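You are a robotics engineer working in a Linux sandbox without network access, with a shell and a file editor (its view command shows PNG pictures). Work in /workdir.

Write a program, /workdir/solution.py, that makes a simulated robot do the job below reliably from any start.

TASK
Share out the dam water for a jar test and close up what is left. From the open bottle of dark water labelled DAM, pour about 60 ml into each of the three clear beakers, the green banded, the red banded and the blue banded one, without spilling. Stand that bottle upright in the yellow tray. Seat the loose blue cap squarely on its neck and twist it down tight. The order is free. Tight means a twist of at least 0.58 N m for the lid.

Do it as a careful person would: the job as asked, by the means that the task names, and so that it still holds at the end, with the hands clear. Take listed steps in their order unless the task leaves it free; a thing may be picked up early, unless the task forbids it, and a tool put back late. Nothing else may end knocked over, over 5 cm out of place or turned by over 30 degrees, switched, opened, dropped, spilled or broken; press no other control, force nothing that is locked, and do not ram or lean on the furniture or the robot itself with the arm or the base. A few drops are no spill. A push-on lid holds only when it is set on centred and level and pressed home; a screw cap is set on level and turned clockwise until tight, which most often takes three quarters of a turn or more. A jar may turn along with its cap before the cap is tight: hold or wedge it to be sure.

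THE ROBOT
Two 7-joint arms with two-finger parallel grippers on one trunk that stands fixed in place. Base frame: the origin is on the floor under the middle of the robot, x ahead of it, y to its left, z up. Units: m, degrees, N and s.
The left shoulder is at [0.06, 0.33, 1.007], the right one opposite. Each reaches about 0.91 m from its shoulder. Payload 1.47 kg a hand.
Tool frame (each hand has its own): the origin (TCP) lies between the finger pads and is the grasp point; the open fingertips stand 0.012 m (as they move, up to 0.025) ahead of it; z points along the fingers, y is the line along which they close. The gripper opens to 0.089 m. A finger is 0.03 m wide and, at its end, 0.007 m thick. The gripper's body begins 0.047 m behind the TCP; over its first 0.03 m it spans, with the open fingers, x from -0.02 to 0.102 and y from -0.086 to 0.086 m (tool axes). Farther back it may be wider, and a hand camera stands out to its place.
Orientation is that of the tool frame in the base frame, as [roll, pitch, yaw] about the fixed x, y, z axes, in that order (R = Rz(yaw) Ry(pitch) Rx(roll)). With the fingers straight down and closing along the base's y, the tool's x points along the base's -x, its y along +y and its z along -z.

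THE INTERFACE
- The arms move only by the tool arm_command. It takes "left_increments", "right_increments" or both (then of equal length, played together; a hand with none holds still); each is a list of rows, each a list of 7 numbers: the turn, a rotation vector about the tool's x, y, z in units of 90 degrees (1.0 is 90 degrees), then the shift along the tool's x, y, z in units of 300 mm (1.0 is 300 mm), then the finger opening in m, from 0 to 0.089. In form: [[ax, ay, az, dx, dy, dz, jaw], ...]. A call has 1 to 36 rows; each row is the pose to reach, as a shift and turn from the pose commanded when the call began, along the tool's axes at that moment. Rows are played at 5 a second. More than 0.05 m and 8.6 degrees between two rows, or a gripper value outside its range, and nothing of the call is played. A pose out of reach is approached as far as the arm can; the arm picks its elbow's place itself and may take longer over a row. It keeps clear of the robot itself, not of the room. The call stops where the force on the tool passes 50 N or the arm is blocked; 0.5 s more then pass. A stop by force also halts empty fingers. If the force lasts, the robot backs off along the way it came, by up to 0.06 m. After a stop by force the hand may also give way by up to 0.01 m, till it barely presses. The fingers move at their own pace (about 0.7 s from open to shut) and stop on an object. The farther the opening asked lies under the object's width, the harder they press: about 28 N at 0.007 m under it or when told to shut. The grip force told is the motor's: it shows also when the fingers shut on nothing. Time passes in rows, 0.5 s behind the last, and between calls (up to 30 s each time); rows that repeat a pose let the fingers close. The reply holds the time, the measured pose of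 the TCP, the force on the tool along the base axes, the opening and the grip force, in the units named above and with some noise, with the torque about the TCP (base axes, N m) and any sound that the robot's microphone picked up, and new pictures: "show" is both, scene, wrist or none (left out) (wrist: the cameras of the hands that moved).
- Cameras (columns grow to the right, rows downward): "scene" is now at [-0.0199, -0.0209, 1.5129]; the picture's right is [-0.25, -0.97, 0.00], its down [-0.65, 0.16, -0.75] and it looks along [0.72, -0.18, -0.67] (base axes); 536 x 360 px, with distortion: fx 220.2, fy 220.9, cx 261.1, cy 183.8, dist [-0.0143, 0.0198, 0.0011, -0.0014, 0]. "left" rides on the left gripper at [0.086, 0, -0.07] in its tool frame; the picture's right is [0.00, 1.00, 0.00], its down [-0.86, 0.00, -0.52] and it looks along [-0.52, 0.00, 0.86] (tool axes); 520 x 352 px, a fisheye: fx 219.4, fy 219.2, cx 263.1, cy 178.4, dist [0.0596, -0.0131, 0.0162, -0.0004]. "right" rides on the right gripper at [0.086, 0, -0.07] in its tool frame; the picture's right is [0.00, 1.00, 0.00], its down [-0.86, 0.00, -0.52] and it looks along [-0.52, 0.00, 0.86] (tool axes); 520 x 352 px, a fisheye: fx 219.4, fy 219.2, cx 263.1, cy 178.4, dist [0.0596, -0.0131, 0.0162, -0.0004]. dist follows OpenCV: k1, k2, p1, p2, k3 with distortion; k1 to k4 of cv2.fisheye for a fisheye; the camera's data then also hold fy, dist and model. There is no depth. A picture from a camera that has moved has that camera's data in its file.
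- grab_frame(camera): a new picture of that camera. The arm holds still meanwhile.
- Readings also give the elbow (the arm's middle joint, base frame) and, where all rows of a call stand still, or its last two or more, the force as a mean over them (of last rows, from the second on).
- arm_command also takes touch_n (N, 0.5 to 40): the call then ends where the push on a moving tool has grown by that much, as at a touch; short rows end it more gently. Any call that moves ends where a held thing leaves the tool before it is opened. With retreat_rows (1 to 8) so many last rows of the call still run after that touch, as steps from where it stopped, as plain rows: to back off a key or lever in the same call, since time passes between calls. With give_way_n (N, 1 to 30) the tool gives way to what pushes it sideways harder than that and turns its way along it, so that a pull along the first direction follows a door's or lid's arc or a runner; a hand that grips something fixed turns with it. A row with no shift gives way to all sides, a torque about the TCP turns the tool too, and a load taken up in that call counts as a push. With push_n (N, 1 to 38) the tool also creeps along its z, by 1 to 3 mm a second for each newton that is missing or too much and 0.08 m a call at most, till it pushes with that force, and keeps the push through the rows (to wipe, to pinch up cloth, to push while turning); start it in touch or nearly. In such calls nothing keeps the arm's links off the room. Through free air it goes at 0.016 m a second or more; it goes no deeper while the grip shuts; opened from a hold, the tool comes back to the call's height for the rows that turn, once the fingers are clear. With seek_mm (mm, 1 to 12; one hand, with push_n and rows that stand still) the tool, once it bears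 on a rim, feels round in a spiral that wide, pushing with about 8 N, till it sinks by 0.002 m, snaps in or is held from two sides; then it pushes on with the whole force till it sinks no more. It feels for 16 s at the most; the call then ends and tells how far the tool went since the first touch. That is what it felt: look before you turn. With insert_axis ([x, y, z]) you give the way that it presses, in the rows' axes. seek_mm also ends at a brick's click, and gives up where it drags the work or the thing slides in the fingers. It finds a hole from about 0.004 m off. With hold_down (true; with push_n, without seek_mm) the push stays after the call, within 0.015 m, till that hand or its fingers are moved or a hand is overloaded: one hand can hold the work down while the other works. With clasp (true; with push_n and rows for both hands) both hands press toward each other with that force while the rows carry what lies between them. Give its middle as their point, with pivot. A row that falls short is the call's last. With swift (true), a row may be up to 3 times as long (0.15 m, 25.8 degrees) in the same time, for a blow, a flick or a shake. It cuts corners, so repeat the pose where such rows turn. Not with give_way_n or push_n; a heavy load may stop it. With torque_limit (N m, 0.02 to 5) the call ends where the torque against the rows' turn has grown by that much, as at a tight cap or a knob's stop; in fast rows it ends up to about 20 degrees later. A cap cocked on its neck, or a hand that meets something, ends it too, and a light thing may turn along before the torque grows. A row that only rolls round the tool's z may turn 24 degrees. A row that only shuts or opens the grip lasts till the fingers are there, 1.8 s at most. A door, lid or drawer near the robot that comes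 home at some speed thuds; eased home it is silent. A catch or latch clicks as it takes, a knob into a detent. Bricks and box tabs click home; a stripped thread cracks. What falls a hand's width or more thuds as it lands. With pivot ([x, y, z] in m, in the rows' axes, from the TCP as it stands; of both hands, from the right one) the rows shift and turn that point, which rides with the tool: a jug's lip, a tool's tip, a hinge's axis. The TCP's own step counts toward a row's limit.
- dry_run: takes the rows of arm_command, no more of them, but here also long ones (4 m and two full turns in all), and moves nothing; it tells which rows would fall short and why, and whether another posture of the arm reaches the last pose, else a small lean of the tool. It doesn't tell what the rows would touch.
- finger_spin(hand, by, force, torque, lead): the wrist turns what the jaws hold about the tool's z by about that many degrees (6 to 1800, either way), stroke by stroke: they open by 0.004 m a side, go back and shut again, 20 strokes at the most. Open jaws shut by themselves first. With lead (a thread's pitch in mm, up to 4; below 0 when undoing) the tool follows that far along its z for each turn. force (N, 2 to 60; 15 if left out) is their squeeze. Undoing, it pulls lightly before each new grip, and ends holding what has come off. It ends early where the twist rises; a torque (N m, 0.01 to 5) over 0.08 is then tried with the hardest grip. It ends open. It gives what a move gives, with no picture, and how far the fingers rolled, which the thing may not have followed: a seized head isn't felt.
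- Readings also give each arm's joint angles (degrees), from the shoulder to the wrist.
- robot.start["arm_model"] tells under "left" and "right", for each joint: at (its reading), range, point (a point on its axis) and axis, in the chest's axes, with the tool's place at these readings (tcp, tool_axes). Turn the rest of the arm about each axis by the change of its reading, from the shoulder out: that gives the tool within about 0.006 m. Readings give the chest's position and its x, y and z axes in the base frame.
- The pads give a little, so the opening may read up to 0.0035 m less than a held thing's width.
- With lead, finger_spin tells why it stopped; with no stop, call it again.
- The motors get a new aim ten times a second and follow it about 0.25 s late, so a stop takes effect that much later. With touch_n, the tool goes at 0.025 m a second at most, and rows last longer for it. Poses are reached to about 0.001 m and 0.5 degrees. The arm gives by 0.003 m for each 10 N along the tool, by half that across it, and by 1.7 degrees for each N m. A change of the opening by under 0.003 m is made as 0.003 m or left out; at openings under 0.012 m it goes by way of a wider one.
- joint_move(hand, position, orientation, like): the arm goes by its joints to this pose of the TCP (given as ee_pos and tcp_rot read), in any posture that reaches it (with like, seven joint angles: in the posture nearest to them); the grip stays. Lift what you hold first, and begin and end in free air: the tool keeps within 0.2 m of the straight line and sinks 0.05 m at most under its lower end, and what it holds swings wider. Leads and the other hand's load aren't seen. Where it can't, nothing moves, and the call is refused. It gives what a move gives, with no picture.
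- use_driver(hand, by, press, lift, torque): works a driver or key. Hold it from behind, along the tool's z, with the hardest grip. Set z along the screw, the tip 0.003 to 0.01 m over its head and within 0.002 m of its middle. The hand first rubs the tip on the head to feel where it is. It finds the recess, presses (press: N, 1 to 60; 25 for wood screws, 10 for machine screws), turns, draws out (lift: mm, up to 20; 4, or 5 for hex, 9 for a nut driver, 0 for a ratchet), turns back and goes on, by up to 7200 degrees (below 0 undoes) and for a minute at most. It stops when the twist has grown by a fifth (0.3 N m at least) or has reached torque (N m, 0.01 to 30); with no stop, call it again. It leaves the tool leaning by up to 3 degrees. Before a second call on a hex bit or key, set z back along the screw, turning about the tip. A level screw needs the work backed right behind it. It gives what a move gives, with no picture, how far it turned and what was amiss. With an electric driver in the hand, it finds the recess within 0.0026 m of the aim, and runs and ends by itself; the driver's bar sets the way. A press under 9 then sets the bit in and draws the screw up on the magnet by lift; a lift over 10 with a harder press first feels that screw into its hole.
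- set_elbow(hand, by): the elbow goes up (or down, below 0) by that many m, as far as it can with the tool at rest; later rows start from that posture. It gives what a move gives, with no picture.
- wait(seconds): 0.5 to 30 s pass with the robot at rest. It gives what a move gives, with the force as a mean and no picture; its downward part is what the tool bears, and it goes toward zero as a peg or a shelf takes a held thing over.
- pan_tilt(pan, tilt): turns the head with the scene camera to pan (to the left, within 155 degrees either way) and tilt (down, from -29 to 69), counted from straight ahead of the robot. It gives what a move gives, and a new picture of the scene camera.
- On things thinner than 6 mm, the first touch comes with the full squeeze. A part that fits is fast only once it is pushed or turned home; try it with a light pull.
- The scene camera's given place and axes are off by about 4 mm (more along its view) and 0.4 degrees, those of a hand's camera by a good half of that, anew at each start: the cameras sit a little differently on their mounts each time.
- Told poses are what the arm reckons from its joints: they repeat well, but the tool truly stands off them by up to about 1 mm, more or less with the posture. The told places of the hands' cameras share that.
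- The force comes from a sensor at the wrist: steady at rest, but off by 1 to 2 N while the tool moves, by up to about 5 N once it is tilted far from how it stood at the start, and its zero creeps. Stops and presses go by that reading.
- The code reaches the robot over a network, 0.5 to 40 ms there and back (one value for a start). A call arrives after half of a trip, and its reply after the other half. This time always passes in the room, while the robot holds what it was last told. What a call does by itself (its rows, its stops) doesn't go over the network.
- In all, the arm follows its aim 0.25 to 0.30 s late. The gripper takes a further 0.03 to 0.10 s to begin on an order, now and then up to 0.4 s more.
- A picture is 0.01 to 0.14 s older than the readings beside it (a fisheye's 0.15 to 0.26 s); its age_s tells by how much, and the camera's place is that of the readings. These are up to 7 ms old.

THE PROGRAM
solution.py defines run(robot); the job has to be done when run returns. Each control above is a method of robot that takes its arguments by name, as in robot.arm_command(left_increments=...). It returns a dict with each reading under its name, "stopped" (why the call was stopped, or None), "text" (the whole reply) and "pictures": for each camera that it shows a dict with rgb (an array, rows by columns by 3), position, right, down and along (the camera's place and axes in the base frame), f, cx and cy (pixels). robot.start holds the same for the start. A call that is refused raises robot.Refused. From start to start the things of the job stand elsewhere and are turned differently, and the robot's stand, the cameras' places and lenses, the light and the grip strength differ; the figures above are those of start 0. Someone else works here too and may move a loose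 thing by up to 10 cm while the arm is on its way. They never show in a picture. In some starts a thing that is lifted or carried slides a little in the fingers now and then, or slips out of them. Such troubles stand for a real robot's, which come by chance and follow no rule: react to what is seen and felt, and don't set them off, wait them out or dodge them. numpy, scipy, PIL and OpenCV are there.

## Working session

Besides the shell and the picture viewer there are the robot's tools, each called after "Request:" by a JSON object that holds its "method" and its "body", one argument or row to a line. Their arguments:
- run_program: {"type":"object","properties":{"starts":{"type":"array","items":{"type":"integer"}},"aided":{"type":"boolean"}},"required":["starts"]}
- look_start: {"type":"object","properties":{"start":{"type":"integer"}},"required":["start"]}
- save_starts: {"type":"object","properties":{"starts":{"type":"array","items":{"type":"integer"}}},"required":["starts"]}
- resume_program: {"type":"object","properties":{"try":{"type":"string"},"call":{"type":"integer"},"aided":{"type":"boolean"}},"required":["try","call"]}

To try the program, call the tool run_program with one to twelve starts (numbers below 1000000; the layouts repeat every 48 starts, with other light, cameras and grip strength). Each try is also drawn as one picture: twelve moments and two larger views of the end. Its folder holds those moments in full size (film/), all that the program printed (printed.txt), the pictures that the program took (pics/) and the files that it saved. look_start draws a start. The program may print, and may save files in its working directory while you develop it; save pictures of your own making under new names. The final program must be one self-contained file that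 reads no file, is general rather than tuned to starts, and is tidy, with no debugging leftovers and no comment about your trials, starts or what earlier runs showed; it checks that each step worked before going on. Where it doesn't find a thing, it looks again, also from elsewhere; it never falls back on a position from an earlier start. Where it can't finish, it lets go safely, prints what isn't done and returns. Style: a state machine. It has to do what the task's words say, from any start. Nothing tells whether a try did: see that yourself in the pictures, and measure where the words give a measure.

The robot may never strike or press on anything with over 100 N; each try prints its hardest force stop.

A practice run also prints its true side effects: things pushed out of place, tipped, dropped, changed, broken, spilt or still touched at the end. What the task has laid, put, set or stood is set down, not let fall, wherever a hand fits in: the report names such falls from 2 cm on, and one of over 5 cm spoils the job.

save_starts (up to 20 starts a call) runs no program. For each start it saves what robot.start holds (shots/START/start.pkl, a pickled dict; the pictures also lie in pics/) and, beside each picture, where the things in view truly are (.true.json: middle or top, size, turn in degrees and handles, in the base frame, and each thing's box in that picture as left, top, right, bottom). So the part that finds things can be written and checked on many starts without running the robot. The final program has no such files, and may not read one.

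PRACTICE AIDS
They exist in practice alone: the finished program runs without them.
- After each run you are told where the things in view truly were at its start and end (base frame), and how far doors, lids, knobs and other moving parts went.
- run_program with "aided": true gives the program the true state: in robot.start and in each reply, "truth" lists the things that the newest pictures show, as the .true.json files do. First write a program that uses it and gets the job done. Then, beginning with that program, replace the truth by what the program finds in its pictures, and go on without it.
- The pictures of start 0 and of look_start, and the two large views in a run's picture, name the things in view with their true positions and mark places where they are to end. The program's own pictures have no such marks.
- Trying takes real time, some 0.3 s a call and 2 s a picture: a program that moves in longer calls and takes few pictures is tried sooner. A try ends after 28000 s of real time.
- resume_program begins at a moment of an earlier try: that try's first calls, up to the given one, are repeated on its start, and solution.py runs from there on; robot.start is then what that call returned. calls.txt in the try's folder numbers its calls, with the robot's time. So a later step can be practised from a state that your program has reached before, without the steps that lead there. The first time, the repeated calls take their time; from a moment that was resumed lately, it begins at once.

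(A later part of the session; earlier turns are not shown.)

View /workdir/runs/012_start3/film.png

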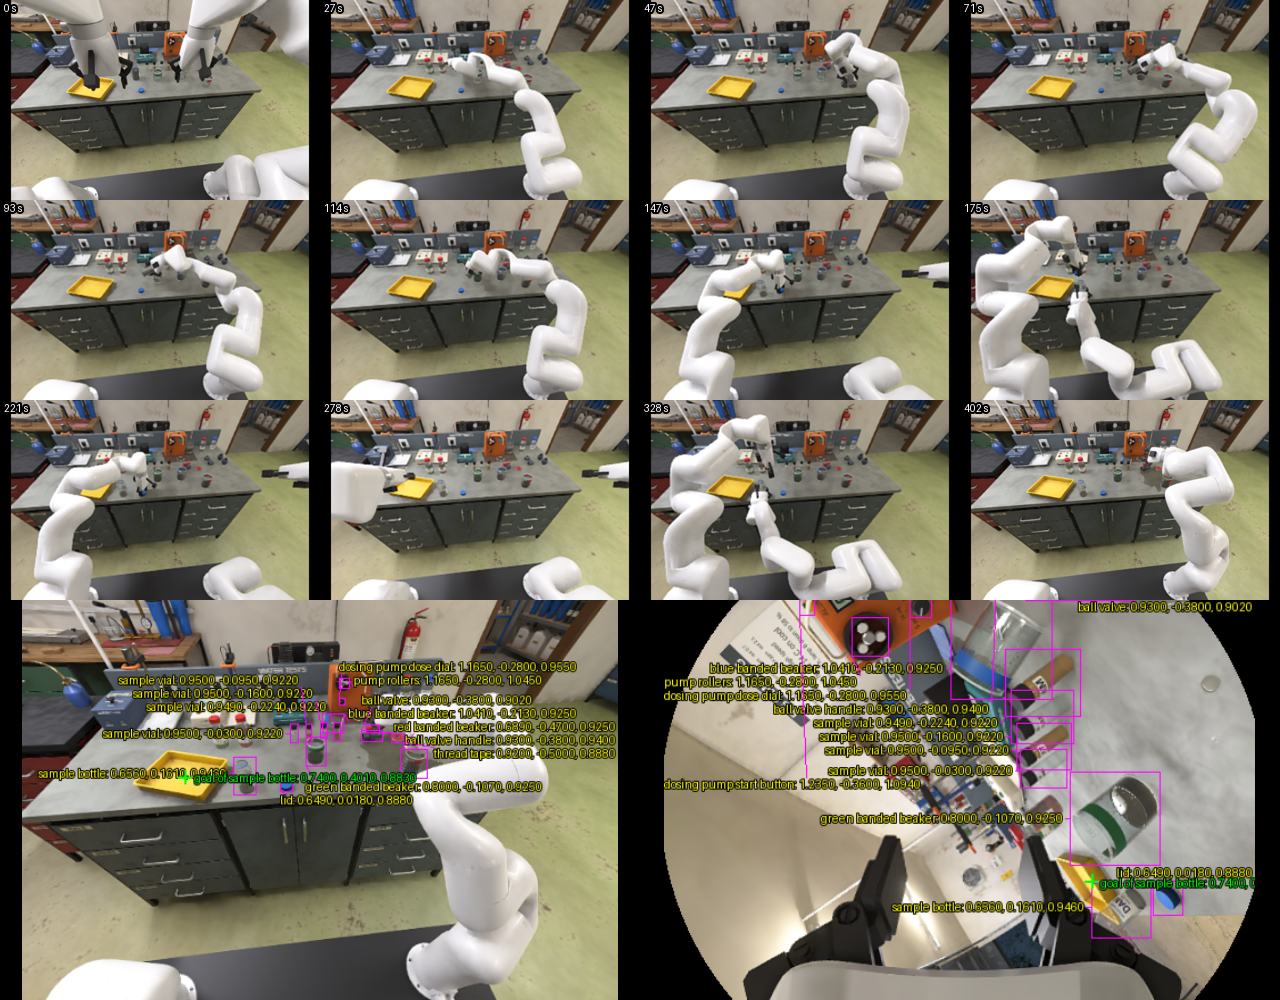

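```bash
cd /workdir/dev && wc -l p*.py && cat p0_head.py p1_vision.py
```

```text
  100 p0_head.py
  292 p1_vision.py
  206 p2_model.py
  114 p3_ways.py
  109 p4_hand.py
  486 p5_job.py
 1307 total
"""Share out the dam water into three beakers, cap the bottle and stand it in the tray.

The job is a state machine (class Job).  Things are found in the hand cameras' pictures as
circles of known size, every move is first played through on a model of the arm, and each
share is measured by the water's edge in the beaker while it is poured.

Units: metres, degrees, newtons, millilitres.  Places are in the robot's base frame.
"""
import itertools
import math
from collections import Counter, namedtuple

import cv2
import numpy as np
from scipy.ndimage import gaussian_filter1d
from scipy.spatial.distance import cdist
from scipy.spatial.transform import Rotation

# The job
SHARE = 60.0
TIGHT = 0.58
BEAKERS = ('green', 'red', 'blue')

# The bench and the things on it; heights count from a thing's foot
BENCH = 0.88
WORK_DEPTH = 0.305          # the strip behind the front edge that is free of other equipment
BOTTLE_R, SHOULDER_H = 0.030, 0.093
RING_R, RING_H = 0.021, 0.116
NECK_R, MOUTH_H = 0.0175, 0.133
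CAP_R, CAP_H = 0.021, 0.016
SEATED_H, CLOSED_H = 0.123, 0.120   # the cap's lower edge when set on and when screwed home
BEAKER_R, BEAKER_H = 0.036, 0.090
RIM_R, RIM_H, BAND_H = 0.0352, 0.089, 0.072
WATER_R, WATER_FLOOR = 0.0336, 0.0024
TRAY_HALF, TRAY_H, TRAY_FLOOR = np.array([0.13, 0.10]), 0.04, 0.003

# The hands
OPEN = 0.089
CAMERA = np.array([0.086, 0.0, -0.07])
UP = np.array([0.0, 0.0, 1.0])


# --------------------------------------------------------------------------- geometry

Pose = namedtuple('Pose', 'p R')


def turn(axis, degrees):
    """The rotation matrix about a unit axis."""
    return Rotation.from_rotvec(np.asarray(axis, float) * math.radians(degrees)).as_matrix()


def heading(degrees):
    """The level unit vector that points so many degrees left of straight ahead."""
    return np.array([math.cos(math.radians(degrees)), math.sin(math.radians(degrees)), 0.0])


def tool_frame(yaw, dip):
    """Tool axes with the fingers along a heading, dipped below level, the camera on top."""
    level = np.array([[0.0, 0.0, 1.0], [0.0, -1.0, 0.0], [1.0, 0.0, 0.0]])
    return turn(UP, yaw) @ turn([0, 1, 0], dip) @ level


def above(place, height):
    """The point at a height over the bench."""
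    return np.array([place[0], place[1], BENCH + height])


def apart(a, b):
    """The level distance between two places."""
    return math.hypot(a[0] - b[0], a[1] - b[1])


def shifted(pose, by):
    return Pose(pose.p + by, pose.R)


def carried(pose, frame):
    """A pose that is given in a frame, in the axes that the frame itself is given in."""
    return Pose(frame.p + frame.R @ pose.p, frame.R @ pose.R)


def standing(place, height, yaw):
    """The frame of an upright thing whose foot is at a height over the bench."""
    return Pose(above(place, height), turn(UP, yaw))


def between(a, b, step, swing):
    """Poses from a (left out) to b, at most `step` metres and `swing` degrees apart."""
    spin = Rotation.from_matrix(a.R.T @ b.R).as_rotvec()
    count = max(1, math.ceil(max(np.linalg.norm(b.p - a.p) / step,
                                 math.degrees(np.linalg.norm(spin)) / swing) - 1e-6))
    parts = np.arange(1, count + 1) / count
    turns = Rotation.from_rotvec(parts[:, None] * spin).as_matrix()
    return [Pose(a.p + (b.p - a.p) * t, a.R @ r) for t, r in zip(parts, turns)]


def path(route, step, swing):
    """A route's poses with as many between them as the steps need."""
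    return [route[0]] + [pose for a, b in zip(route, route[1:]) for pose in between(a, b, step, swing)]


# --------------------------------------------------------------------------- seeing

Circle = namedtuple('Circle', 'centre radius support')


class View:
    """One picture, as maps of brightness and colour that are read at points of the room."""

    def __init__(self, picture, hidden=()):
        self.pic = picture
        self.eye = np.asarray(picture['position'], float)
        rgb = picture['rgb'].astype(np.float32) + 1.0
        tint = (rgb / rgb.mean(2, keepdims=True)).reshape(-1, 3)
        grey = (np.abs(tint - 1).max(1) < 0.13) & (rgb.mean(2).ravel() > 45)
        if grey.sum() > 1000:
            rgb = rgb / np.median(tint[grey], 0)
        r, g, b = rgb.transpose(2, 0, 1)
        scale = rgb.max(2) + 25
        self.maps = {'light': np.log(rgb.mean(2) + 12),
                     'dark': 1 - rgb.mean(2) / 255,
                     'blue': (b - 0.75 * r - 0.25 * g) / scale,
                     'green': (g - np.maximum(r, b)) / scale,
                     'red': (r - g - np.abs(g - b)) / scale,
                     'yellow': (np.minimum(r, 1.3 * g) - b - 0.5 * np.abs(r - 1.3 * g)) / scale}
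        blind = self._blind_spots(hidden)
        for values in self.maps.values():
            values[blind] = np.nan

    def _blind_spots(self, hidden):
        """Pixels outside the lens's circle or behind the given balls (x, y, z, radius)."""
        pic = self.pic
        rows, columns = np.indices(pic['rgb'].shape[:2])
        rays = np.stack([(columns - pic['cx']) / pic['f'], (rows - pic['cy']) / pic['fy']], -1)
        blind = np.zeros(rows.shape, np.uint8)
        if pic['model'] == 'fisheye':
            blind[np.linalg.norm(rays, axis=-1) > 1.14] = 1
        for *centre, radius in hidden:
            sight = np.array(centre) - self.eye
            length = np.linalg.norm(sight)
            if length < 1.2 * radius or sight @ pic['along'] < 0:
                continue
            across = np.linalg.svd(sight[None])[2][1:] * radius / math.sqrt(1 - (radius / length) ** 2)
            outline = self.pixels(centre + spokes(16)[:, :2] @ across)
            cv2.fillConvexPoly(blind, np.clip(outline, -2000, 2000).astype(np.int32), 1)
        return blind > 0

    def pixels(self, points):
        pic, k = self.pic, self.pic['dist']
        d = np.asarray(points, float) - self.eye
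        x, y, z = d @ pic['right'], d @ pic['down'], d @ pic['along']
        if pic['model'] == 'fisheye':
            r = np.maximum(np.hypot(x, y), 1e-9)
            t = np.arctan2(r, z)
            s = t * np.polyval([k[3], k[2], k[1], k[0], 1], np.minimum(t, 1.5) ** 2) / r
            u, v = x * s, y * s
        else:
            x, y = x / np.maximum(z, 1e-3), y / np.maximum(z, 1e-3)
            r2 = np.minimum(x * x + y * y, 4.0)
            s = np.polyval([k[4], k[1], k[0], 1], r2)
            u = x * s + 2 * k[2] * x * y + k[3] * (r2 + 2 * x * x)
            v = y * s + k[2] * (r2 + 2 * y * y) + 2 * k[3] * x * y
        return np.stack([pic['cx'] + pic['f'] * u, pic['cy'] + pic['fy'] * v], -1)

    def read(self, name, points):
        """A map's values at a two-dimensional array of points; NaN where they are not seen."""
        where = np.clip(self.pixels(points), -99, 9999).astype(np.float32)
        return cv2.remap(self.maps[name], where[..., 0], where[..., 1], cv2.INTER_LINEAR,
                         borderMode=cv2.BORDER_CONSTANT, borderValue=float('nan'))


def spokes(count):
    """Level unit vectors evenly round the compass."""
    angles = np.arange(count) * 2 * math.pi / count
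    return np.stack([np.cos(angles), np.sin(angles), np.zeros(count)], -1)


def grid(box, cell, height):
    """Points that cover a box (x from, x to, y from, y to) at a height over the bench."""
    x, y = np.meshgrid(np.arange(box[0], box[1], cell), np.arange(box[2], box[3], cell), indexing='ij')
    return np.stack([x, y, np.full(x.shape, BENCH + height)], -1)


def around(place, reach):
    return place[0] - reach, place[0] + reach, place[1] - reach, place[1] + reach


# How a round thing shows from above: the map, the height of its top, the radius at which the
# map stands out, the radii at which it does not, and the contrast that counts in full.
Mark = namedtuple('Mark', 'map height on off contrast')
MARKS = {'beaker': Mark('light', RIM_H, RIM_R, (RIM_R - 0.0055, RIM_R + 0.0055), 0.10),
         'bottle': Mark('blue', RING_H, 0.019, (0.009, 0.028), 0.10),
         'cap': Mark('blue', CAP_H, 0.015, (0.034,), 0.20),
         'closed': Mark('blue', CLOSED_H + CAP_H, 0.015, (0.034,), 0.20)}


def find_marks(view, mark, box, least=0.5, most=8):
    """Places in a box where a mark shows, best first, each with its score from 0 to 1."""
    cell, pad = 0.002, 24
    points = grid(np.add(box, np.array([-1, 1, -1, 1]) * pad * cell), cell, mark.height)
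    values = view.read(mark.map, points)
    rows, columns = np.array(values.shape) - 2 * pad

    def at(offset):
        i, j = np.round(offset[:2] / cell).astype(int) + pad
        return values[i:i + rows, j:j + columns]

    total, seen = np.zeros((rows, columns), np.float32), np.zeros((rows, columns), np.float32)
    for spoke in spokes(32):
        rise = at(spoke * mark.on) - np.max([at(spoke * r) for r in mark.off], 0)
        seen += np.isfinite(rise)
        total += np.nan_to_num(np.clip(rise / mark.contrast, -0.3, 1))
    score = total / np.maximum(seen, 22)
    found = []
    while len(found) < most and score.max() > least:
        i, j = np.unravel_index(score.argmax(), score.shape)
        found.append((points[i + pad, j + pad, :2], float(score[i, j])))
        score[max(i - 14, 0):i + 15, max(j - 14, 0):j + 15] = 0
    return found


def trace(view, name, points, outward, reach, least, ridge=False):
    """How far outward of each point the map falls off (or has a ridge); NaN where it doesn't."""
    pixel = np.linalg.norm(points.mean(0) - view.eye) / view.pic['f']
    step = min(pixel / 3, 0.0003)
    blur = max(pixel, 0.0011 if ridge else 0.0) / step
    pad = int(3 * blur) + 1
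    count = int(reach / step) + pad
    offsets = np.arange(-count, count + 1) * step
    profile = view.read(name, points[:, None] + offsets[:, None] * outward[:, None])
    order = 2 if ridge else 1
    response = -gaussian_filter1d(profile, blur, order=order, truncate=3) * blur ** order * 2.5
    response = np.nan_to_num(response[:, pad:-pad], nan=-1.0)
    best = response.argmax(1)
    inner = np.clip(best, 1, response.shape[1] - 2)
    a, b, c = (response[np.arange(len(best)), inner + k] for k in (-1, 0, 1))
    good = (best == inner) & (b > least) & (a > 0) & (c > 0)
    fine = 0.5 * (a - c) / np.minimum(a - 2 * b + c, -1e-9)
    return np.where(good, offsets[inner + pad] + fine * step, np.nan)


def fit_offsets(design, offsets, slack, leeway):
    """Three numbers that explain most traced offsets to within `slack`, and the share that fit."""
    count, seen = len(offsets), np.isfinite(offsets)
    design, offsets = design[seen], offsets[seen]
    if len(offsets) < 8:
        return np.zeros(3), 0.0
    picks = np.random.default_rng(0).integers(len(offsets), size=(120, 3))
    prior = np.diag((slack / np.array(leeway)) ** 2)
    some = design[picks].transpose(0, 2, 1)
    tries = np.linalg.solve(some @ design[picks] + 0.1 * prior, some @ offsets[picks][..., None])[..., 0]
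    fit = tries[np.minimum(np.abs(tries @ design.T - offsets), 2 * slack).sum(1).argmin()]
    for _ in range(6):
        weight = np.maximum(1 - ((design @ fit - offsets) / (2.5 * slack)) ** 2, 0) ** 2
        fit = np.linalg.solve(design.T * weight @ design + prior, design.T * weight @ offsets)
    return fit, float((np.abs(design @ fit - offsets) < 1.5 * slack).sum() / count)


def fit_circle(outward, offsets, slack):
    """The shift (x, y) and growth of a circle that explain radial offsets, and the share that fit."""
    return fit_offsets(np.c_[outward[:, :2], np.ones(len(outward))], offsets, slack, (0.02, 0.02, 0.002))


def fit_rim(view, place):
    """A beaker's bright rim near a place."""
    out, centre, radius = spokes(96), above(place, RIM_H), RIM_R
    slack = max(0.0004, 0.5 * np.linalg.norm(centre - view.eye) / view.pic['f'])
    for reach in (0.006, 0.003):
        offsets = trace(view, 'light', centre + out * radius, out, reach, 0.04, ridge=True)
        fit, support = fit_circle(out, offsets, slack)
        centre, radius = centre + [fit[0], fit[1], 0], radius + fit[2]
    return Circle(centre, radius, support)


def fit_blue(view, place, low, high):
    """The outline of an upright blue drum as wide as the cap, between two heights."""
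    out, centre, radius = spokes(96), above(place, high), CAP_R
    slack = max(0.0003, 0.5 * np.linalg.norm(centre - view.eye) / view.pic['f'])
    for reach in (0.007, 0.003):
        edge = centre + out * radius
        edge[((view.eye - edge) * out).sum(1) > 0, 2] = BENCH + low
        fit, support = fit_circle(out, trace(view, 'blue', edge, out, reach, 0.06), slack)
        centre, radius = centre + [fit[0], fit[1], 0], radius + fit[2]
    return Circle(centre, radius, support)


def band_colour(view, place):
    """The colour of the band of a beaker at a place, or None."""
    band = np.stack([above(place, BAND_H + dz) + spokes(48) * RIM_R for dz in (-0.004, 0.0, 0.004)])
    shares = {}
    for colour, least in zip(BEAKERS, (0.08, 0.12, 0.15)):
        values = view.read(colour, band)
        shares[colour] = (values > least).sum() / max(np.isfinite(values).sum(), 60)
    colour = max(shares, key=shares.get)
    return colour if shares[colour] > 0.2 else None


Sighting = namedtuple('Sighting', 'place worth')


def sighting(view, circle, score):
    """A thing's place; it is worth more the clearer and the nearer it was seen."""
    return Sighting(circle.centre[:2], score * circle.support / np.linalg.norm(circle.centre - view.eye))


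def see_beakers(view, box):
    """Sightings of the beakers in a box, by colour."""
    found = {}
    for place, score in find_marks(view, MARKS['beaker'], box, least=0.4):
        rim = fit_rim(view, place)
        colour = band_colour(view, rim.centre)
        if colour and colour not in found and rim.support > 0.45 and abs(rim.radius - RIM_R) < 0.003:
            found[colour] = sighting(view, rim, score)
    return found


def see_blue(view, box, kind):
    """A sighting of the open bottle's neck ring, the loose cap or the closed bottle, or None."""
    low, high = {'bottle': (RING_H - 0.001, RING_H + 0.001), 'cap': (0.0, CAP_H),
                 'closed': (RING_H - 0.001, CLOSED_H + CAP_H)}[kind]
    for place, score in find_marks(view, MARKS[kind], box, least=0.45, most=4):
        outline = fit_blue(view, place, low, high)
        middle = view.read('blue', outline.centre + spokes(12) * np.array([0.003, 0.009])[:, None, None])
        solid = (middle > 0.15).mean() > 0.7
        if solid != (kind == 'bottle') and outline.support > 0.45 and abs(outline.radius - CAP_R) < 0.0028:
            return sighting(view, outline, score)
    return None


def see_tray(views, box):
    """The yellow tray's middle (x, y) and turn, and the share of its area and border that fit."""
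    cell, border = 0.005, 0.02
    box = np.add(box, (-0.15, 0.15, -0.15, 0.15))
    votes = 0
    for view in views:
        yellow = np.minimum(*(view.read('yellow', grid(box, cell, h)) for h in (0.0, TRAY_H)))
        votes = votes + np.where(np.isnan(yellow), 0.0, np.where(yellow > 0.25, 1.0, -0.6))
    votes = np.clip(votes, -1, 1).astype(np.float32)
    local = grid(around((0, 0), 0.1925), cell, 0.0) + [cell / 2, cell / 2, 0]
    best = (None, 0.0)
    for yaw in range(0, 180, 4):
        beyond = (np.abs(local @ turn(UP, yaw))[..., :2] - TRAY_HALF).max(-1)
        shape = np.where(beyond < 0, 1.0, np.where(beyond < border, -1.0, 0.0)).astype(np.float32)
        score = cv2.filter2D(votes, -1, shape / np.abs(shape).sum(), borderType=cv2.BORDER_CONSTANT)
        i, j = np.unravel_index(score.argmax(), score.shape)
        if score[i, j] > best[1]:
            best = (np.array([box[0] + i * cell, box[2] + j * cell, yaw]), float(score[i, j]))
    return best


def see_bench_edge(views):
    """How far ahead the bench's light top begins."""
    points = grid((0.42, 0.76, -0.6, 0.6), 0.004, 0.0)
    rise = 0
    for view in views:
        light = view.read('light', points)
        steps = light[4:] - light[:-4]
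        rise = rise + np.nansum(np.clip(steps, -0.25, 0.25), 1)
    return float(points[2 + gaussian_filter1d(rise, 1.0).argmax(), 0, 0])


def see_water(view, place):
    """The millilitres in the beaker under the camera: 0 if it is empty, None if that can't be told.

    The rim's size fixes where the beaker stands from the camera; the level is the height at
    which the dark water meets the inner wall.
    """
    rim = fit_rim(view, place)
    if rim.support < 0.2 or abs(rim.radius - RIM_R) > 0.005:
        return None
    foot = view.eye + (rim.centre - view.eye) * RIM_R / rim.radius - UP * RIM_H
    out = spokes(144)
    lever = ((foot + out * WATER_R - view.eye) * out).sum(1)
    out, lever = out[lever > 0.015], lever[lever > 0.015]
    wall = foot + out * WATER_R
    floor = 1 - view.read('dark', foot + UP * 0.01 + out * np.array([0.012, 0.018, 0.024])[:, None, None])
    dry = 1 - view.read('dark', wall + UP * np.array([0.045, 0.05, 0.055])[:, None, None])
    if np.isfinite(floor).sum() < 20 or np.isfinite(dry).sum() < 20:
        return None
    contrast = np.nanmedian(dry) - np.nanmedian(floor)
    if contrast < 0.25 * np.nanmedian(dry):
        return 0.0
    level = 0.017
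    for reach in (0.014, 0.003):
        drop = view.eye[2] - foot[2] - level
        offsets = trace(view, 'dark', wall + UP * level, out, reach, 0.25 * contrast)
        fit, support = fit_offsets(np.c_[out[:, :2], lever / drop], offsets, 0.0003, (0.0002, 0.0002, 0.02))
        level += fit[2] / (1 + fit[2] / drop)
    if support * len(out) < 20:
        return None
    return max(0.0, float(math.pi * WATER_R ** 2 * (level - WATER_FLOOR) * 1e6))
```

```bash
cd /workdir/dev && cat p2_model.py p3_ways.py
```

```text
# --------------------------------------------------------------------------- foreseeing

HOME = np.radians([10, -48, -2, 147, -19, 27, 21])   # an easy posture, the hand over the bench's edge
ELBOW_RANGE = np.radians([30, 170])


class ArmModel:
    """One arm's kinematics, worked out for many postures at once."""

    def __init__(self, model, chest):
        self.at = np.radians(model['at'])
        self.low, self.high = np.radians(model['range']).T
        self.low[3], self.high[3] = ELBOW_RANGE
        self.points = np.array(model['point']) @ chest.R.T + chest.p
        self.axes = np.array(model['axis']) @ chest.R.T
        self.axes /= np.linalg.norm(self.axes, axis=1, keepdims=True)
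        self.tool = carried(Pose(np.array(model['tcp']), np.array(model['tool_axes']).T), chest)

    def links(self, postures):
        """The tool's poses, a point on each joint's axis, and those axes."""
        spin, shift = np.tile(np.eye(3), (len(postures), 1, 1)), np.zeros((len(postures), 3))
        points, axes = [], []
        for point, axis, angles in zip(self.points, self.axes, (postures - self.at).T):
            points.append(spin @ point + shift)
            axes.append(spin @ axis)
            spin = spin @ Rotation.from_rotvec(np.outer(angles, axis)).as_matrix()
            shift = points[-1] - spin @ point
        return Pose(spin @ self.tool.p + shift, spin @ self.tool.R), np.stack(points, 1), np.stack(axes, 1)

    def follow(self, postures, goals, rounds=3):
        """The postures that bring the tool to nearby goals with the least motion, and the miss."""
        for _ in range(rounds):
            tool, points, axes = self.links(postures)
            error = np.c_[goals.p - tool.p, 0.3 * np.cross(tool.R, goals.R, axis=1).sum(2) / 2]
            effect = np.concatenate([np.cross(axes, tool.p[:, None] - points), 0.3 * axes], 2)
            square = effect.transpose(0, 2, 1) @ effect + 1e-5 * np.eye(6)
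            step = (effect @ np.linalg.solve(square, error[..., None]))[..., 0]
            step /= np.maximum(1, np.abs(step).max(1, keepdims=True) / 0.3)
            postures = np.clip(postures + step, self.low, self.high)
        return postures, np.linalg.norm(error, axis=1)

    def postures_for(self, goals):
        """Easy postures for goals anywhere in reach, grown from the home posture."""
        postures = np.tile(HOME, (len(goals.p), 1))
        home = self.links(postures)[0]
        spin = Rotation.from_matrix(home.R.transpose(0, 2, 1) @ goals.R).as_rotvec()
        for part in np.linspace(0.1, 1, 10):
            on_way = Pose(home.p + part * (goals.p - home.p),
                          home.R @ Rotation.from_rotvec(part * spin).as_matrix())
            postures = self.follow(postures, on_way, rounds=2)[0]
        return self.follow(postures, goals)[0]

    def balls(self, postures, on_tool):
        """Balls (x, y, z, radius) that cover the given ones of the tool frame, wrist and forearm."""
        tool, points, axes = self.links(postures)
        wrist, elbow = points[:, 4], points[:, 3]
        back = axes[:, 4] * np.sign(((elbow - wrist) * axes[:, 4]).sum(1, keepdims=True))
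        arm = [(wrist + points[:, 6]) / 2, wrist, *(wrist + back * k for k in (0.06, 0.12, 0.18, 0.24)), elbow]
        centres = np.concatenate([on_tool[:, :3] @ tool.R.transpose(0, 2, 1) + tool.p[:, None],
                                  np.stack(arm, 1)], 1)
        radii = np.r_[on_tool[:, 3], 0.038, 0.040, 0.046, 0.050, 0.054, 0.058, 0.070]
        return np.concatenate([centres, np.broadcast_to(radii[:, None], (*centres.shape[:2], 1))], 2)


def fingertip_balls(jaw):
    return np.array([(x, side * (jaw / 2 + 0.005), z, 0.008)
                     for x in (-0.009, 0.009) for side in (-1, 1) for z in (-0.002, 0.015)])


def hand_balls(jaw):
    """Balls that cover the finger linkages, the gripper's body, the flange and the camera."""
    knuckle = 0.042 + 0.33 * jaw
    linkage = ((jaw / 2 + 0.006, -0.022), (knuckle - 0.008, -0.040), (knuckle, -0.058), (knuckle - 0.018, -0.075))
    return np.array([(0, side * y, z, 0.015) for side in (-1, 1) for y, z in linkage]
                    + [(0, y, -0.071, 0.025) for y in (-0.028, 0, 0.028)]
                    + [(0, y, -0.110, 0.032) for y in (-0.014, 0.014)]
                    + [(0, 0, z, 0.039) for z in (-0.15, -0.185, -0.22, -0.255)]
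                    + [(0.092, 0, -0.080, 0.018), (0.060, 0, -0.100, 0.016)])


LOAD_BALLS = {'cap': np.array([(0, 0, CAP_H / 2, 0.023)]),
              'bottle': np.array([(0, 0, h, BOTTLE_R + 0.001) for h in (0.031, 0.055, 0.080)]
                                 + [(0, 0, RING_H + 0.003, 0.023)]
                                 + [(x, y, 0.008, 0.009) for x, y, _ in spokes(8) * 0.023])}


def load_balls(load, grip):
    """Balls in the tool frame that cover a thing held with a grip."""
    if load is None:
        return np.zeros((0, 4))
    balls = LOAD_BALLS[load]
    return np.c_[(balls[:, :3] - grip.p) @ grip.R, balls[:, 3]]


def corner_distance(a, b):
    """The distance from a solid that a point lies beyond by a and b in two square directions."""
    return np.hypot(np.maximum(a, 0), np.maximum(b, 0)) + np.minimum(np.maximum(a, b), 0)


class Room:
    """Where the bench and the things on it were last seen."""

    DRUMS = {'bottle': ((BOTTLE_R, SHOULDER_H + 0.007), (CAP_R, CLOSED_H + CAP_H)), 'cap': ((CAP_R, CAP_H),),
             **{colour: ((BEAKER_R, BEAKER_H),) for colour in BEAKERS}}

    def __init__(self):
        self.edge = None
        self.places = {}
        self.worths = {}
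        self.changes = 0

    def note(self, name, seen):
        """Take a sighting in, unless a better one has shown the thing at the same place."""
        moved = name in self.places and apart(seen.place, self.places[name]) > (0.035 if name == 'tray' else 0.02)
        if moved:
            self.changes += 1
        if moved or name not in self.places or seen.worth > 0.7 * self.worths[name]:
            self.places[name], self.worths[name] = np.array(seen.place), seen.worth

    def beyond_tray(self, points):
        """How far points lie outside the tray's walls; below zero within them."""
        x, y, yaw = self.places['tray']
        beyond = np.abs((np.asarray(points)[..., :2] - (x, y)) @ turn(UP, yaw)[:2, :2]) - TRAY_HALF
        return corner_distance(beyond[..., 0], beyond[..., 1])

    def gaps(self, balls):
        """Each ball's gap to each obstacle, by the obstacle's name."""
        x, y, z, radius = np.moveaxis(balls, -1, 0)
        height, back = z - BENCH, self.edge + WORK_DEPTH
        gaps = {'bench': corner_distance(self.edge - 0.01 - x, height),
                'equipment': np.minimum(corner_distance(back - x, height - 0.14),
                                        corner_distance(back + 0.09 - x, height - 0.45))}
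        for name, place in self.places.items():
            if name == 'tray':
                gaps[name] = corner_distance(np.abs(self.beyond_tray(balls) + 0.004) - 0.008, height - TRAY_H)
            else:
                level = np.hypot(x - place[0], y - place[1])
                gaps[name] = np.min([corner_distance(level - r, height - h) for r, h in self.DRUMS[name]], 0)
        return {name: gap - radius for name, gap in gaps.items()}


# One way of doing a step: the tool's poses, a bonus for a favoured way, and what the step needs to know
Way = namedtuple('Way', 'route bonus detail')
Plan = namedtuple('Plan', 'worth route detail posture')
LEAST_GAP = 0.005


def stacked(poses):
    return Pose(np.array([pose.p for pose in poses]), np.array([pose.R for pose in poses]))


def foresee(room, hand, ways, start, jaw, load=None, grip=None, touches=(), other=None):
    """Play ways through on the arm's model; plans for those that are clear and in reach, best first.

    The arm starts from 'here', or by a 'swing' of its joints to a way's first pose, or is
    only imagined 'there'.  The fingertips and the load may come up to the things in `touches`.
    """
    ways, model = list(ways), hand.model
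    if not ways:
        return []
    paths = [path([hand.pose, *way.route] if start == 'here' else way.route, 0.03, 10) for way in ways]
    near = np.r_[fingertip_balls(jaw), load_balls(load, grip)]
    on_tool = np.r_[near, hand_balls(jaw)]
    others = other.balls(with_load=False) if other else np.zeros((0, 4))
    least = {}

    def mind_gaps(which, postures):
        balls = model.balls(postures, on_tool)
        gaps = {name: gap[:, len(near) if name in ('bench', *touches) else 0:]
                for name, gap in room.gaps(balls).items()}
        centres = balls[..., :3].reshape(-1, 3)
        close = others[((others[:, :3] > centres.min(0) - 0.16) & (others[:, :3] < centres.max(0) + 0.16)).all(1)]
        if len(close):
            gaps['arm'] = (cdist(centres, close[:, :3]) - close[:, 3]).min(1).reshape(len(balls), -1) - balls[..., 3]
        for name, gap in gaps.items():
            so_far = least.setdefault(name, np.ones(len(ways)))
            so_far[which] = np.minimum(so_far[which], gap.min(1))

    alive = np.arange(len(ways))
    if start == 'here':
        first = np.tile(hand.posture, (len(ways), 1))
    else:
        first = model.postures_for(stacked([poses[0] for poses in paths]))
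    if start == 'swing':
        for part in np.linspace(0.1, 0.9, 9):
            mind_gaps(alive, hand.posture + part * (first - hand.posture))
    postures, lengths = first.copy(), np.array([len(poses) for poses in paths])
    sound, margin, travel = np.ones(len(ways), bool), np.ones(len(ways)), np.zeros(len(ways))
    for k in range(1 if start == 'here' else 0, lengths.max()):
        alive = np.flatnonzero(sound & (lengths > k))
        if not len(alive):
            break
        after, miss = model.follow(postures[alive], stacked([paths[i][k] for i in alive]), rounds=4)
        step = np.abs(after - postures[alive]).max(1)
        postures[alive] = after
        travel[alive] += step + 4 * np.maximum(step - 0.25, 0)
        margin[alive] = np.minimum(margin[alive], np.minimum(after - model.low, model.high - after).min(1))
        mind_gaps(alive, after)
        sound[alive] = (miss < 0.002) & (step < 0.6)
        sound &= np.min(list(least.values()), 0) > LEAST_GAP
    crowding = sum(np.maximum(1 - gap / 0.045, 0) ** 2 for gap in least.values())
    worth = np.array([way.bonus for way in ways]) - 2 * crowding - np.maximum(1 - margin / 0.4, 0) ** 2 - 0.08 * travel
    plans = [Plan(worth[i], ways[i].route, ways[i].detail, first[i]) for i in np.flatnonzero(sound)]
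    return sorted(plans, key=lambda plan: -plan.worth)


# --------------------------------------------------------------------------- ways of doing the steps

def side_grip(dip, height):
    """The tool's pose in the frame of a bottle that it holds by the body."""
    return Pose(np.array([-0.003, 0.0, height]), tool_frame(0, dip))


def top_grip(lean):
    """The tool's pose in the frame of a cap that it holds from above with its fingertips."""
    frame = tool_frame(0, 90 - lean)
    return Pose(UP * (0.010 + 0.015 * math.sin(math.radians(lean))) - frame[:, 2] * 0.016, frame)


# Grips with their bonuses.  The low, level one keeps the camera out of the other hand's way.
CARRY_GRIPS = ((side_grip(22, 0.062), 0.0), (side_grip(14, 0.062), -0.5), (side_grip(28, 0.066), -0.7))
STEADY_GRIPS = ((side_grip(5, 0.048), 0.0),)
CAP_GRIPS = ((top_grip(0), 0.0), (top_grip(15), -1.5), (top_grip(30), -2.0))
CAP_JAW = 0.062
CARRY_H = 0.105         # at this height a load passes over the beakers
FREE_H = 0.21           # and at this one a hand may swing
LOOK_DISTANCE = 0.085
PEEK_TILT = 30

# The water that stays in the bottle at a tilt
TILTS = (40, 47.5, 53.5, 59.5, 62.5, 65.5, 68.5, 71.5, 74.5, 77.5, 80.5, 83.5, 86.5, 89.5, 92.5, 95.5, 100)
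KEPT = (284, 277, 268, 254, 246, 235, 221, 204, 181, 156, 130, 104, 79, 56, 35, 17, 0)

Grasp = namedtuple('Grasp', 'place grip')
Spout = namedtuple('Spout', 'beaker yaw towards lift')


def kept_at(tilt):
    return float(np.interp(tilt, TILTS, KEPT))


def tilt_keeping(water):
    return float(np.interp(water, KEPT[::-1], TILTS[::-1]))


def way_in(at, yaw, back, up):
    """The high pose and the near one by which a hand comes to a pose, or leaves it."""
    near = shifted(at, UP * up - heading(yaw) * back)
    return Pose(above(near.p, FREE_H) - heading(yaw) * 0.03, at.R), near


def ways_to_grasp(hand, place, grips, lift):
    """Routes (high, near, at, lifted) that bring the open fingers round the standing bottle."""
    for (grip, bonus), swerve, slope in itertools.product(grips, range(-60, 61, 15), ((0.07, 0.03), (0.04, 0.09))):
        yaw = hand.bearing(place) + swerve
        at = carried(grip, standing(place, 0.0, yaw))
        yield Way([*way_in(at, yaw, *slope), at, shifted(at, UP * lift)], bonus - 2 * slope[1], Grasp(place, grip))


def ways_to_set(hand, grip, place, floor=0.0, bonus=0.0):
    """Routes (over, at, near, high) that set a load down and leave it."""
    for swerve, slope in itertools.product(range(-60, 61, 15), ((0.07, 0.03), (0.04, 0.09))):
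        yaw = hand.bearing(place) + swerve
        at = carried(grip, standing(place, floor, yaw))
        route = [shifted(at, UP * (CARRY_H - floor)), at, *way_in(at, yaw, *slope)[::-1]]
        yield Way(route, bonus - 2 * slope[1], Grasp(place, grip))


def ways_from_above(hand, place, top, height, grips):
    """Routes (high, two looks a quarter turn apart, near, at) to a cap's foot at a height.

    Both looks aim the tool's axis at the middle of the circle that is seen at the height `top`.
    """
    bearing = hand.bearing(place)
    for (grip, bonus), swerve, lean, quarter in itertools.product(grips, range(-90, 91, 30), (0, 12), (-90, 90)):
        at = carried(grip, standing(place, height, bearing + swerve))
        frame = turn(heading(bearing - 90), lean) @ at.R
        second = Pose(above(place, top) - frame[:, 2] * LOOK_DISTANCE, frame)
        first = Pose(second.p, frame @ turn(UP, quarter))
        high = Pose(above(first.p, FREE_H) - heading(bearing) * 0.05, first.R)
        yield Way([high, first, second, shifted(at, UP * 0.025), at], bonus - lean / 40, Grasp(place, grip))


def ways_to_wait(hand, grip, place):
    """Routes that lift the cap and hold it on the hand's own side of the bottle."""
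    clear = Pose(above(hand.pose.p, 0.17) - heading(hand.bearing(hand.pose.p)) * 0.05, hand.pose.R)
    for aside, yaw in itertools.product((0.18, 0.24), range(-60, 61, 30)):
        waiting = carried(grip, standing((place[0] - 0.02, place[1] + hand.side * aside), FREE_H - 0.025, yaw))
        yield Way([shifted(hand.pose, UP * 0.02), clear, waiting], hand.side * yaw / 300, None)


def tipped(grip, place, spout, tilt, high=False):
    """The tool's pose with the bottle tilted and its lip over the middle of the beaker at a place.

    The lip is as low as the beaker's rim lets it be; or else high, and drawn back from the beaker.
    """
    sine, cosine = math.sin(math.radians(tilt)), math.cos(math.radians(tilt))
    below = MOUTH_H - np.array([MOUTH_H, RING_H, SHOULDER_H, 0.0])
    wider = np.array([NECK_R, RING_R, BOTTLE_R, BOTTLE_R]) - NECK_R
    behind, drop = below * sine - wider * cosine, below * cosine + wider * sine
    towards = heading(spout.towards)
    if high:
        lip = above(place, CARRY_H + drop[-1]) - towards * 0.04
    else:
        lip = above(place, BEAKER_H + 0.009 + spout.lift + max(np.interp(BEAKER_R + 0.006, behind, drop), 0.008))
    tip = turn(np.cross(UP, towards), tilt)
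    return carried(grip, Pose(lip - tip @ (towards * NECK_R + UP * MOUTH_H), tip @ turn(UP, spout.yaw)))


def ways_to_pour(hand, grip, beaker, place, last):
    """Routes (upright, peek, then ever steeper) that tip the bottle over a beaker up to a last tilt."""
    bonuses = {45: -0.2, 60: 0.0, 75: -0.4, 90: -1.2}
    for swerve, side, aside, lift in itertools.product(range(-60, 61, 15), (-1, 1), bonuses, (0.0, 0.02)):
        yaw = hand.bearing(place) + swerve
        spout = Spout(beaker, yaw, yaw + side * aside, lift)
        route = [tipped(grip, place, spout, tilt, high=True) for tilt in (0, PEEK_TILT)]
        route += [tipped(grip, place, spout, tilt) for tilt in np.linspace(TILTS[0], last, 7)]
        yield Way(route, bonuses[aside] - 40 * lift, spout)
```

```bash
cd /workdir/dev && cat p4_hand.py && cat mkdev.sh
```

```text
# --------------------------------------------------------------------------- moving

class Stuck(Exception):
    """A step can't be done as things stand."""


class Hand:
    """One arm of the robot: its readings, what it holds, and its moves to poses of the base frame."""

    WIDTHS = {'bottle': 2 * BOTTLE_R, 'cap': 2 * CAP_R}

    def __init__(self, robot, name):
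        start = robot.start
        chest = Pose(np.array(start['chest position']), np.array(start['chest axes']).T)
        self.robot, self.name, self.side = robot, name, 1 if name == 'left' else -1
        self.model = ArmModel(start['arm_model'][name], chest)
        self.jaw, self.load, self.grip = OPEN, None, None
        self.note(start)

    def note(self, reply):
        """Take this arm's readings from a reply."""
        angles = reply[f'{self.name}_tcp_rot']
        self.pose = Pose(np.array(reply[f'{self.name}_ee_pos']),
                         Rotation.from_euler('xyz', angles, degrees=True).as_matrix())
        self.posture = np.radians(reply[f'{self.name}_joint angles'])
        self.width = reply[f'{self.name}_width']
        if self.load and not self.holds(self.load):
            lost, self.load = self.load, None
            raise Stuck(f'the {lost} has left the {self.name} hand')
        return reply

    def holds(self, thing):
        return -0.005 < self.width - self.WIDTHS[thing] < 0.003

    def bearing(self, place):
        """The heading from the shoulder to a place."""
        shoulder = self.model.points[0]
        return math.degrees(math.atan2(place[1] - shoulder[1], place[0] - shoulder[0]))

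    def load_frame(self):
        """The pose of the held thing."""
        axes = self.pose.R @ self.grip.R.T
        return Pose(self.pose.p - axes @ self.grip.p, axes)

    def balls(self, with_load=True):
        on_tool = np.r_[fingertip_balls(self.width), hand_balls(self.width),
                        load_balls(self.load if with_load else None, self.grip)]
        balls = self.model.balls(self.posture[None], on_tool)[0]
        balls[:len(on_tool), :3] = on_tool[:, :3] @ self.pose.R.T + self.pose.p
        return balls

    def rows(self, poses):
        here = self.pose
        rows = [np.r_[Rotation.from_matrix(here.R.T @ pose.R).as_rotvec() / (math.pi / 2),
                      (pose.p - here.p) @ here.R / 0.3, self.jaw].tolist() for pose in poses]
        return {f'{self.name}_increments': rows}

    def play(self, poses, **options):
        return self.note(self.robot.arm_command(**self.rows(poses), **options))

    def reaches(self, route):
        return 'every row is in reach' in self.robot.dry_run(**self.rows(route))['text']

    def move(self, *route, step=0.03, swing=7.0, rest=1):
        """Go through free air along straight lines."""
        poses = path([self.pose, *route], step, swing)[1:] + [route[-1]] * rest
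        for first in range(0, len(poses), 36):
            stopped = self.play(poses[first:first + 36])['stopped']
            if stopped:
                raise Stuck(f'the {self.name} hand was stopped: {stopped}')
        if np.linalg.norm(self.pose.p - route[-1].p) > 0.008:
            raise Stuck(f'the {self.name} hand fell short')

    def swing(self, pose, posture=None):
        """Go by the joints from one free pose to another."""
        if posture is None:
            posture = self.model.postures_for(stacked([pose]))[0]
        if np.abs(posture - self.posture).max() > 0.03:
            angles = Rotation.from_matrix(pose.R).as_euler('xyz', degrees=True)
            self.note(self.robot.joint_move(hand=self.name, position=pose.p.tolist(), orientation=angles.tolist(),
                                            like=np.degrees(posture).tolist()))

    def lower(self, by):
        """Go down gently until something bears the tool; whether anything did."""
        poses = between(self.pose, shifted(self.pose, -UP * by), 0.0015, 1)
        return bool(self.play(poses, touch_n=4)['stopped'])

    def set_jaw(self, jaw):
        self.jaw = jaw
        self.play([self.pose] * 3)

    def close_on(self, thing, grip):
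        self.set_jaw(self.WIDTHS[thing] - 0.015)
        if not self.holds(thing):
            raise Stuck(f'the {self.name} hand has not got the {thing}')
        self.load, self.grip = thing, grip

    def let_go(self, jaw=OPEN):
        self.load = None
        self.set_jaw(jaw)

    def weight(self, seconds=1.5):
        """The downward force on the tool at rest."""
        return -self.note(self.robot.wait(seconds=seconds))[f'{self.name}_mean force'][2]

    def picture(self):
        return self.robot.grab_frame(camera=self.name)['pictures'][self.name]
#!/bin/bash
cd /workdir/dev; cat p0_head.py p1_vision.py p2_model.py p3_ways.py p4_hand.py p5_job.py "$@" > /workdir/solution.py; python3 -m pyflakes /workdir/solution.py 2>/dev/null; wc -l /workdir/solution.py
```

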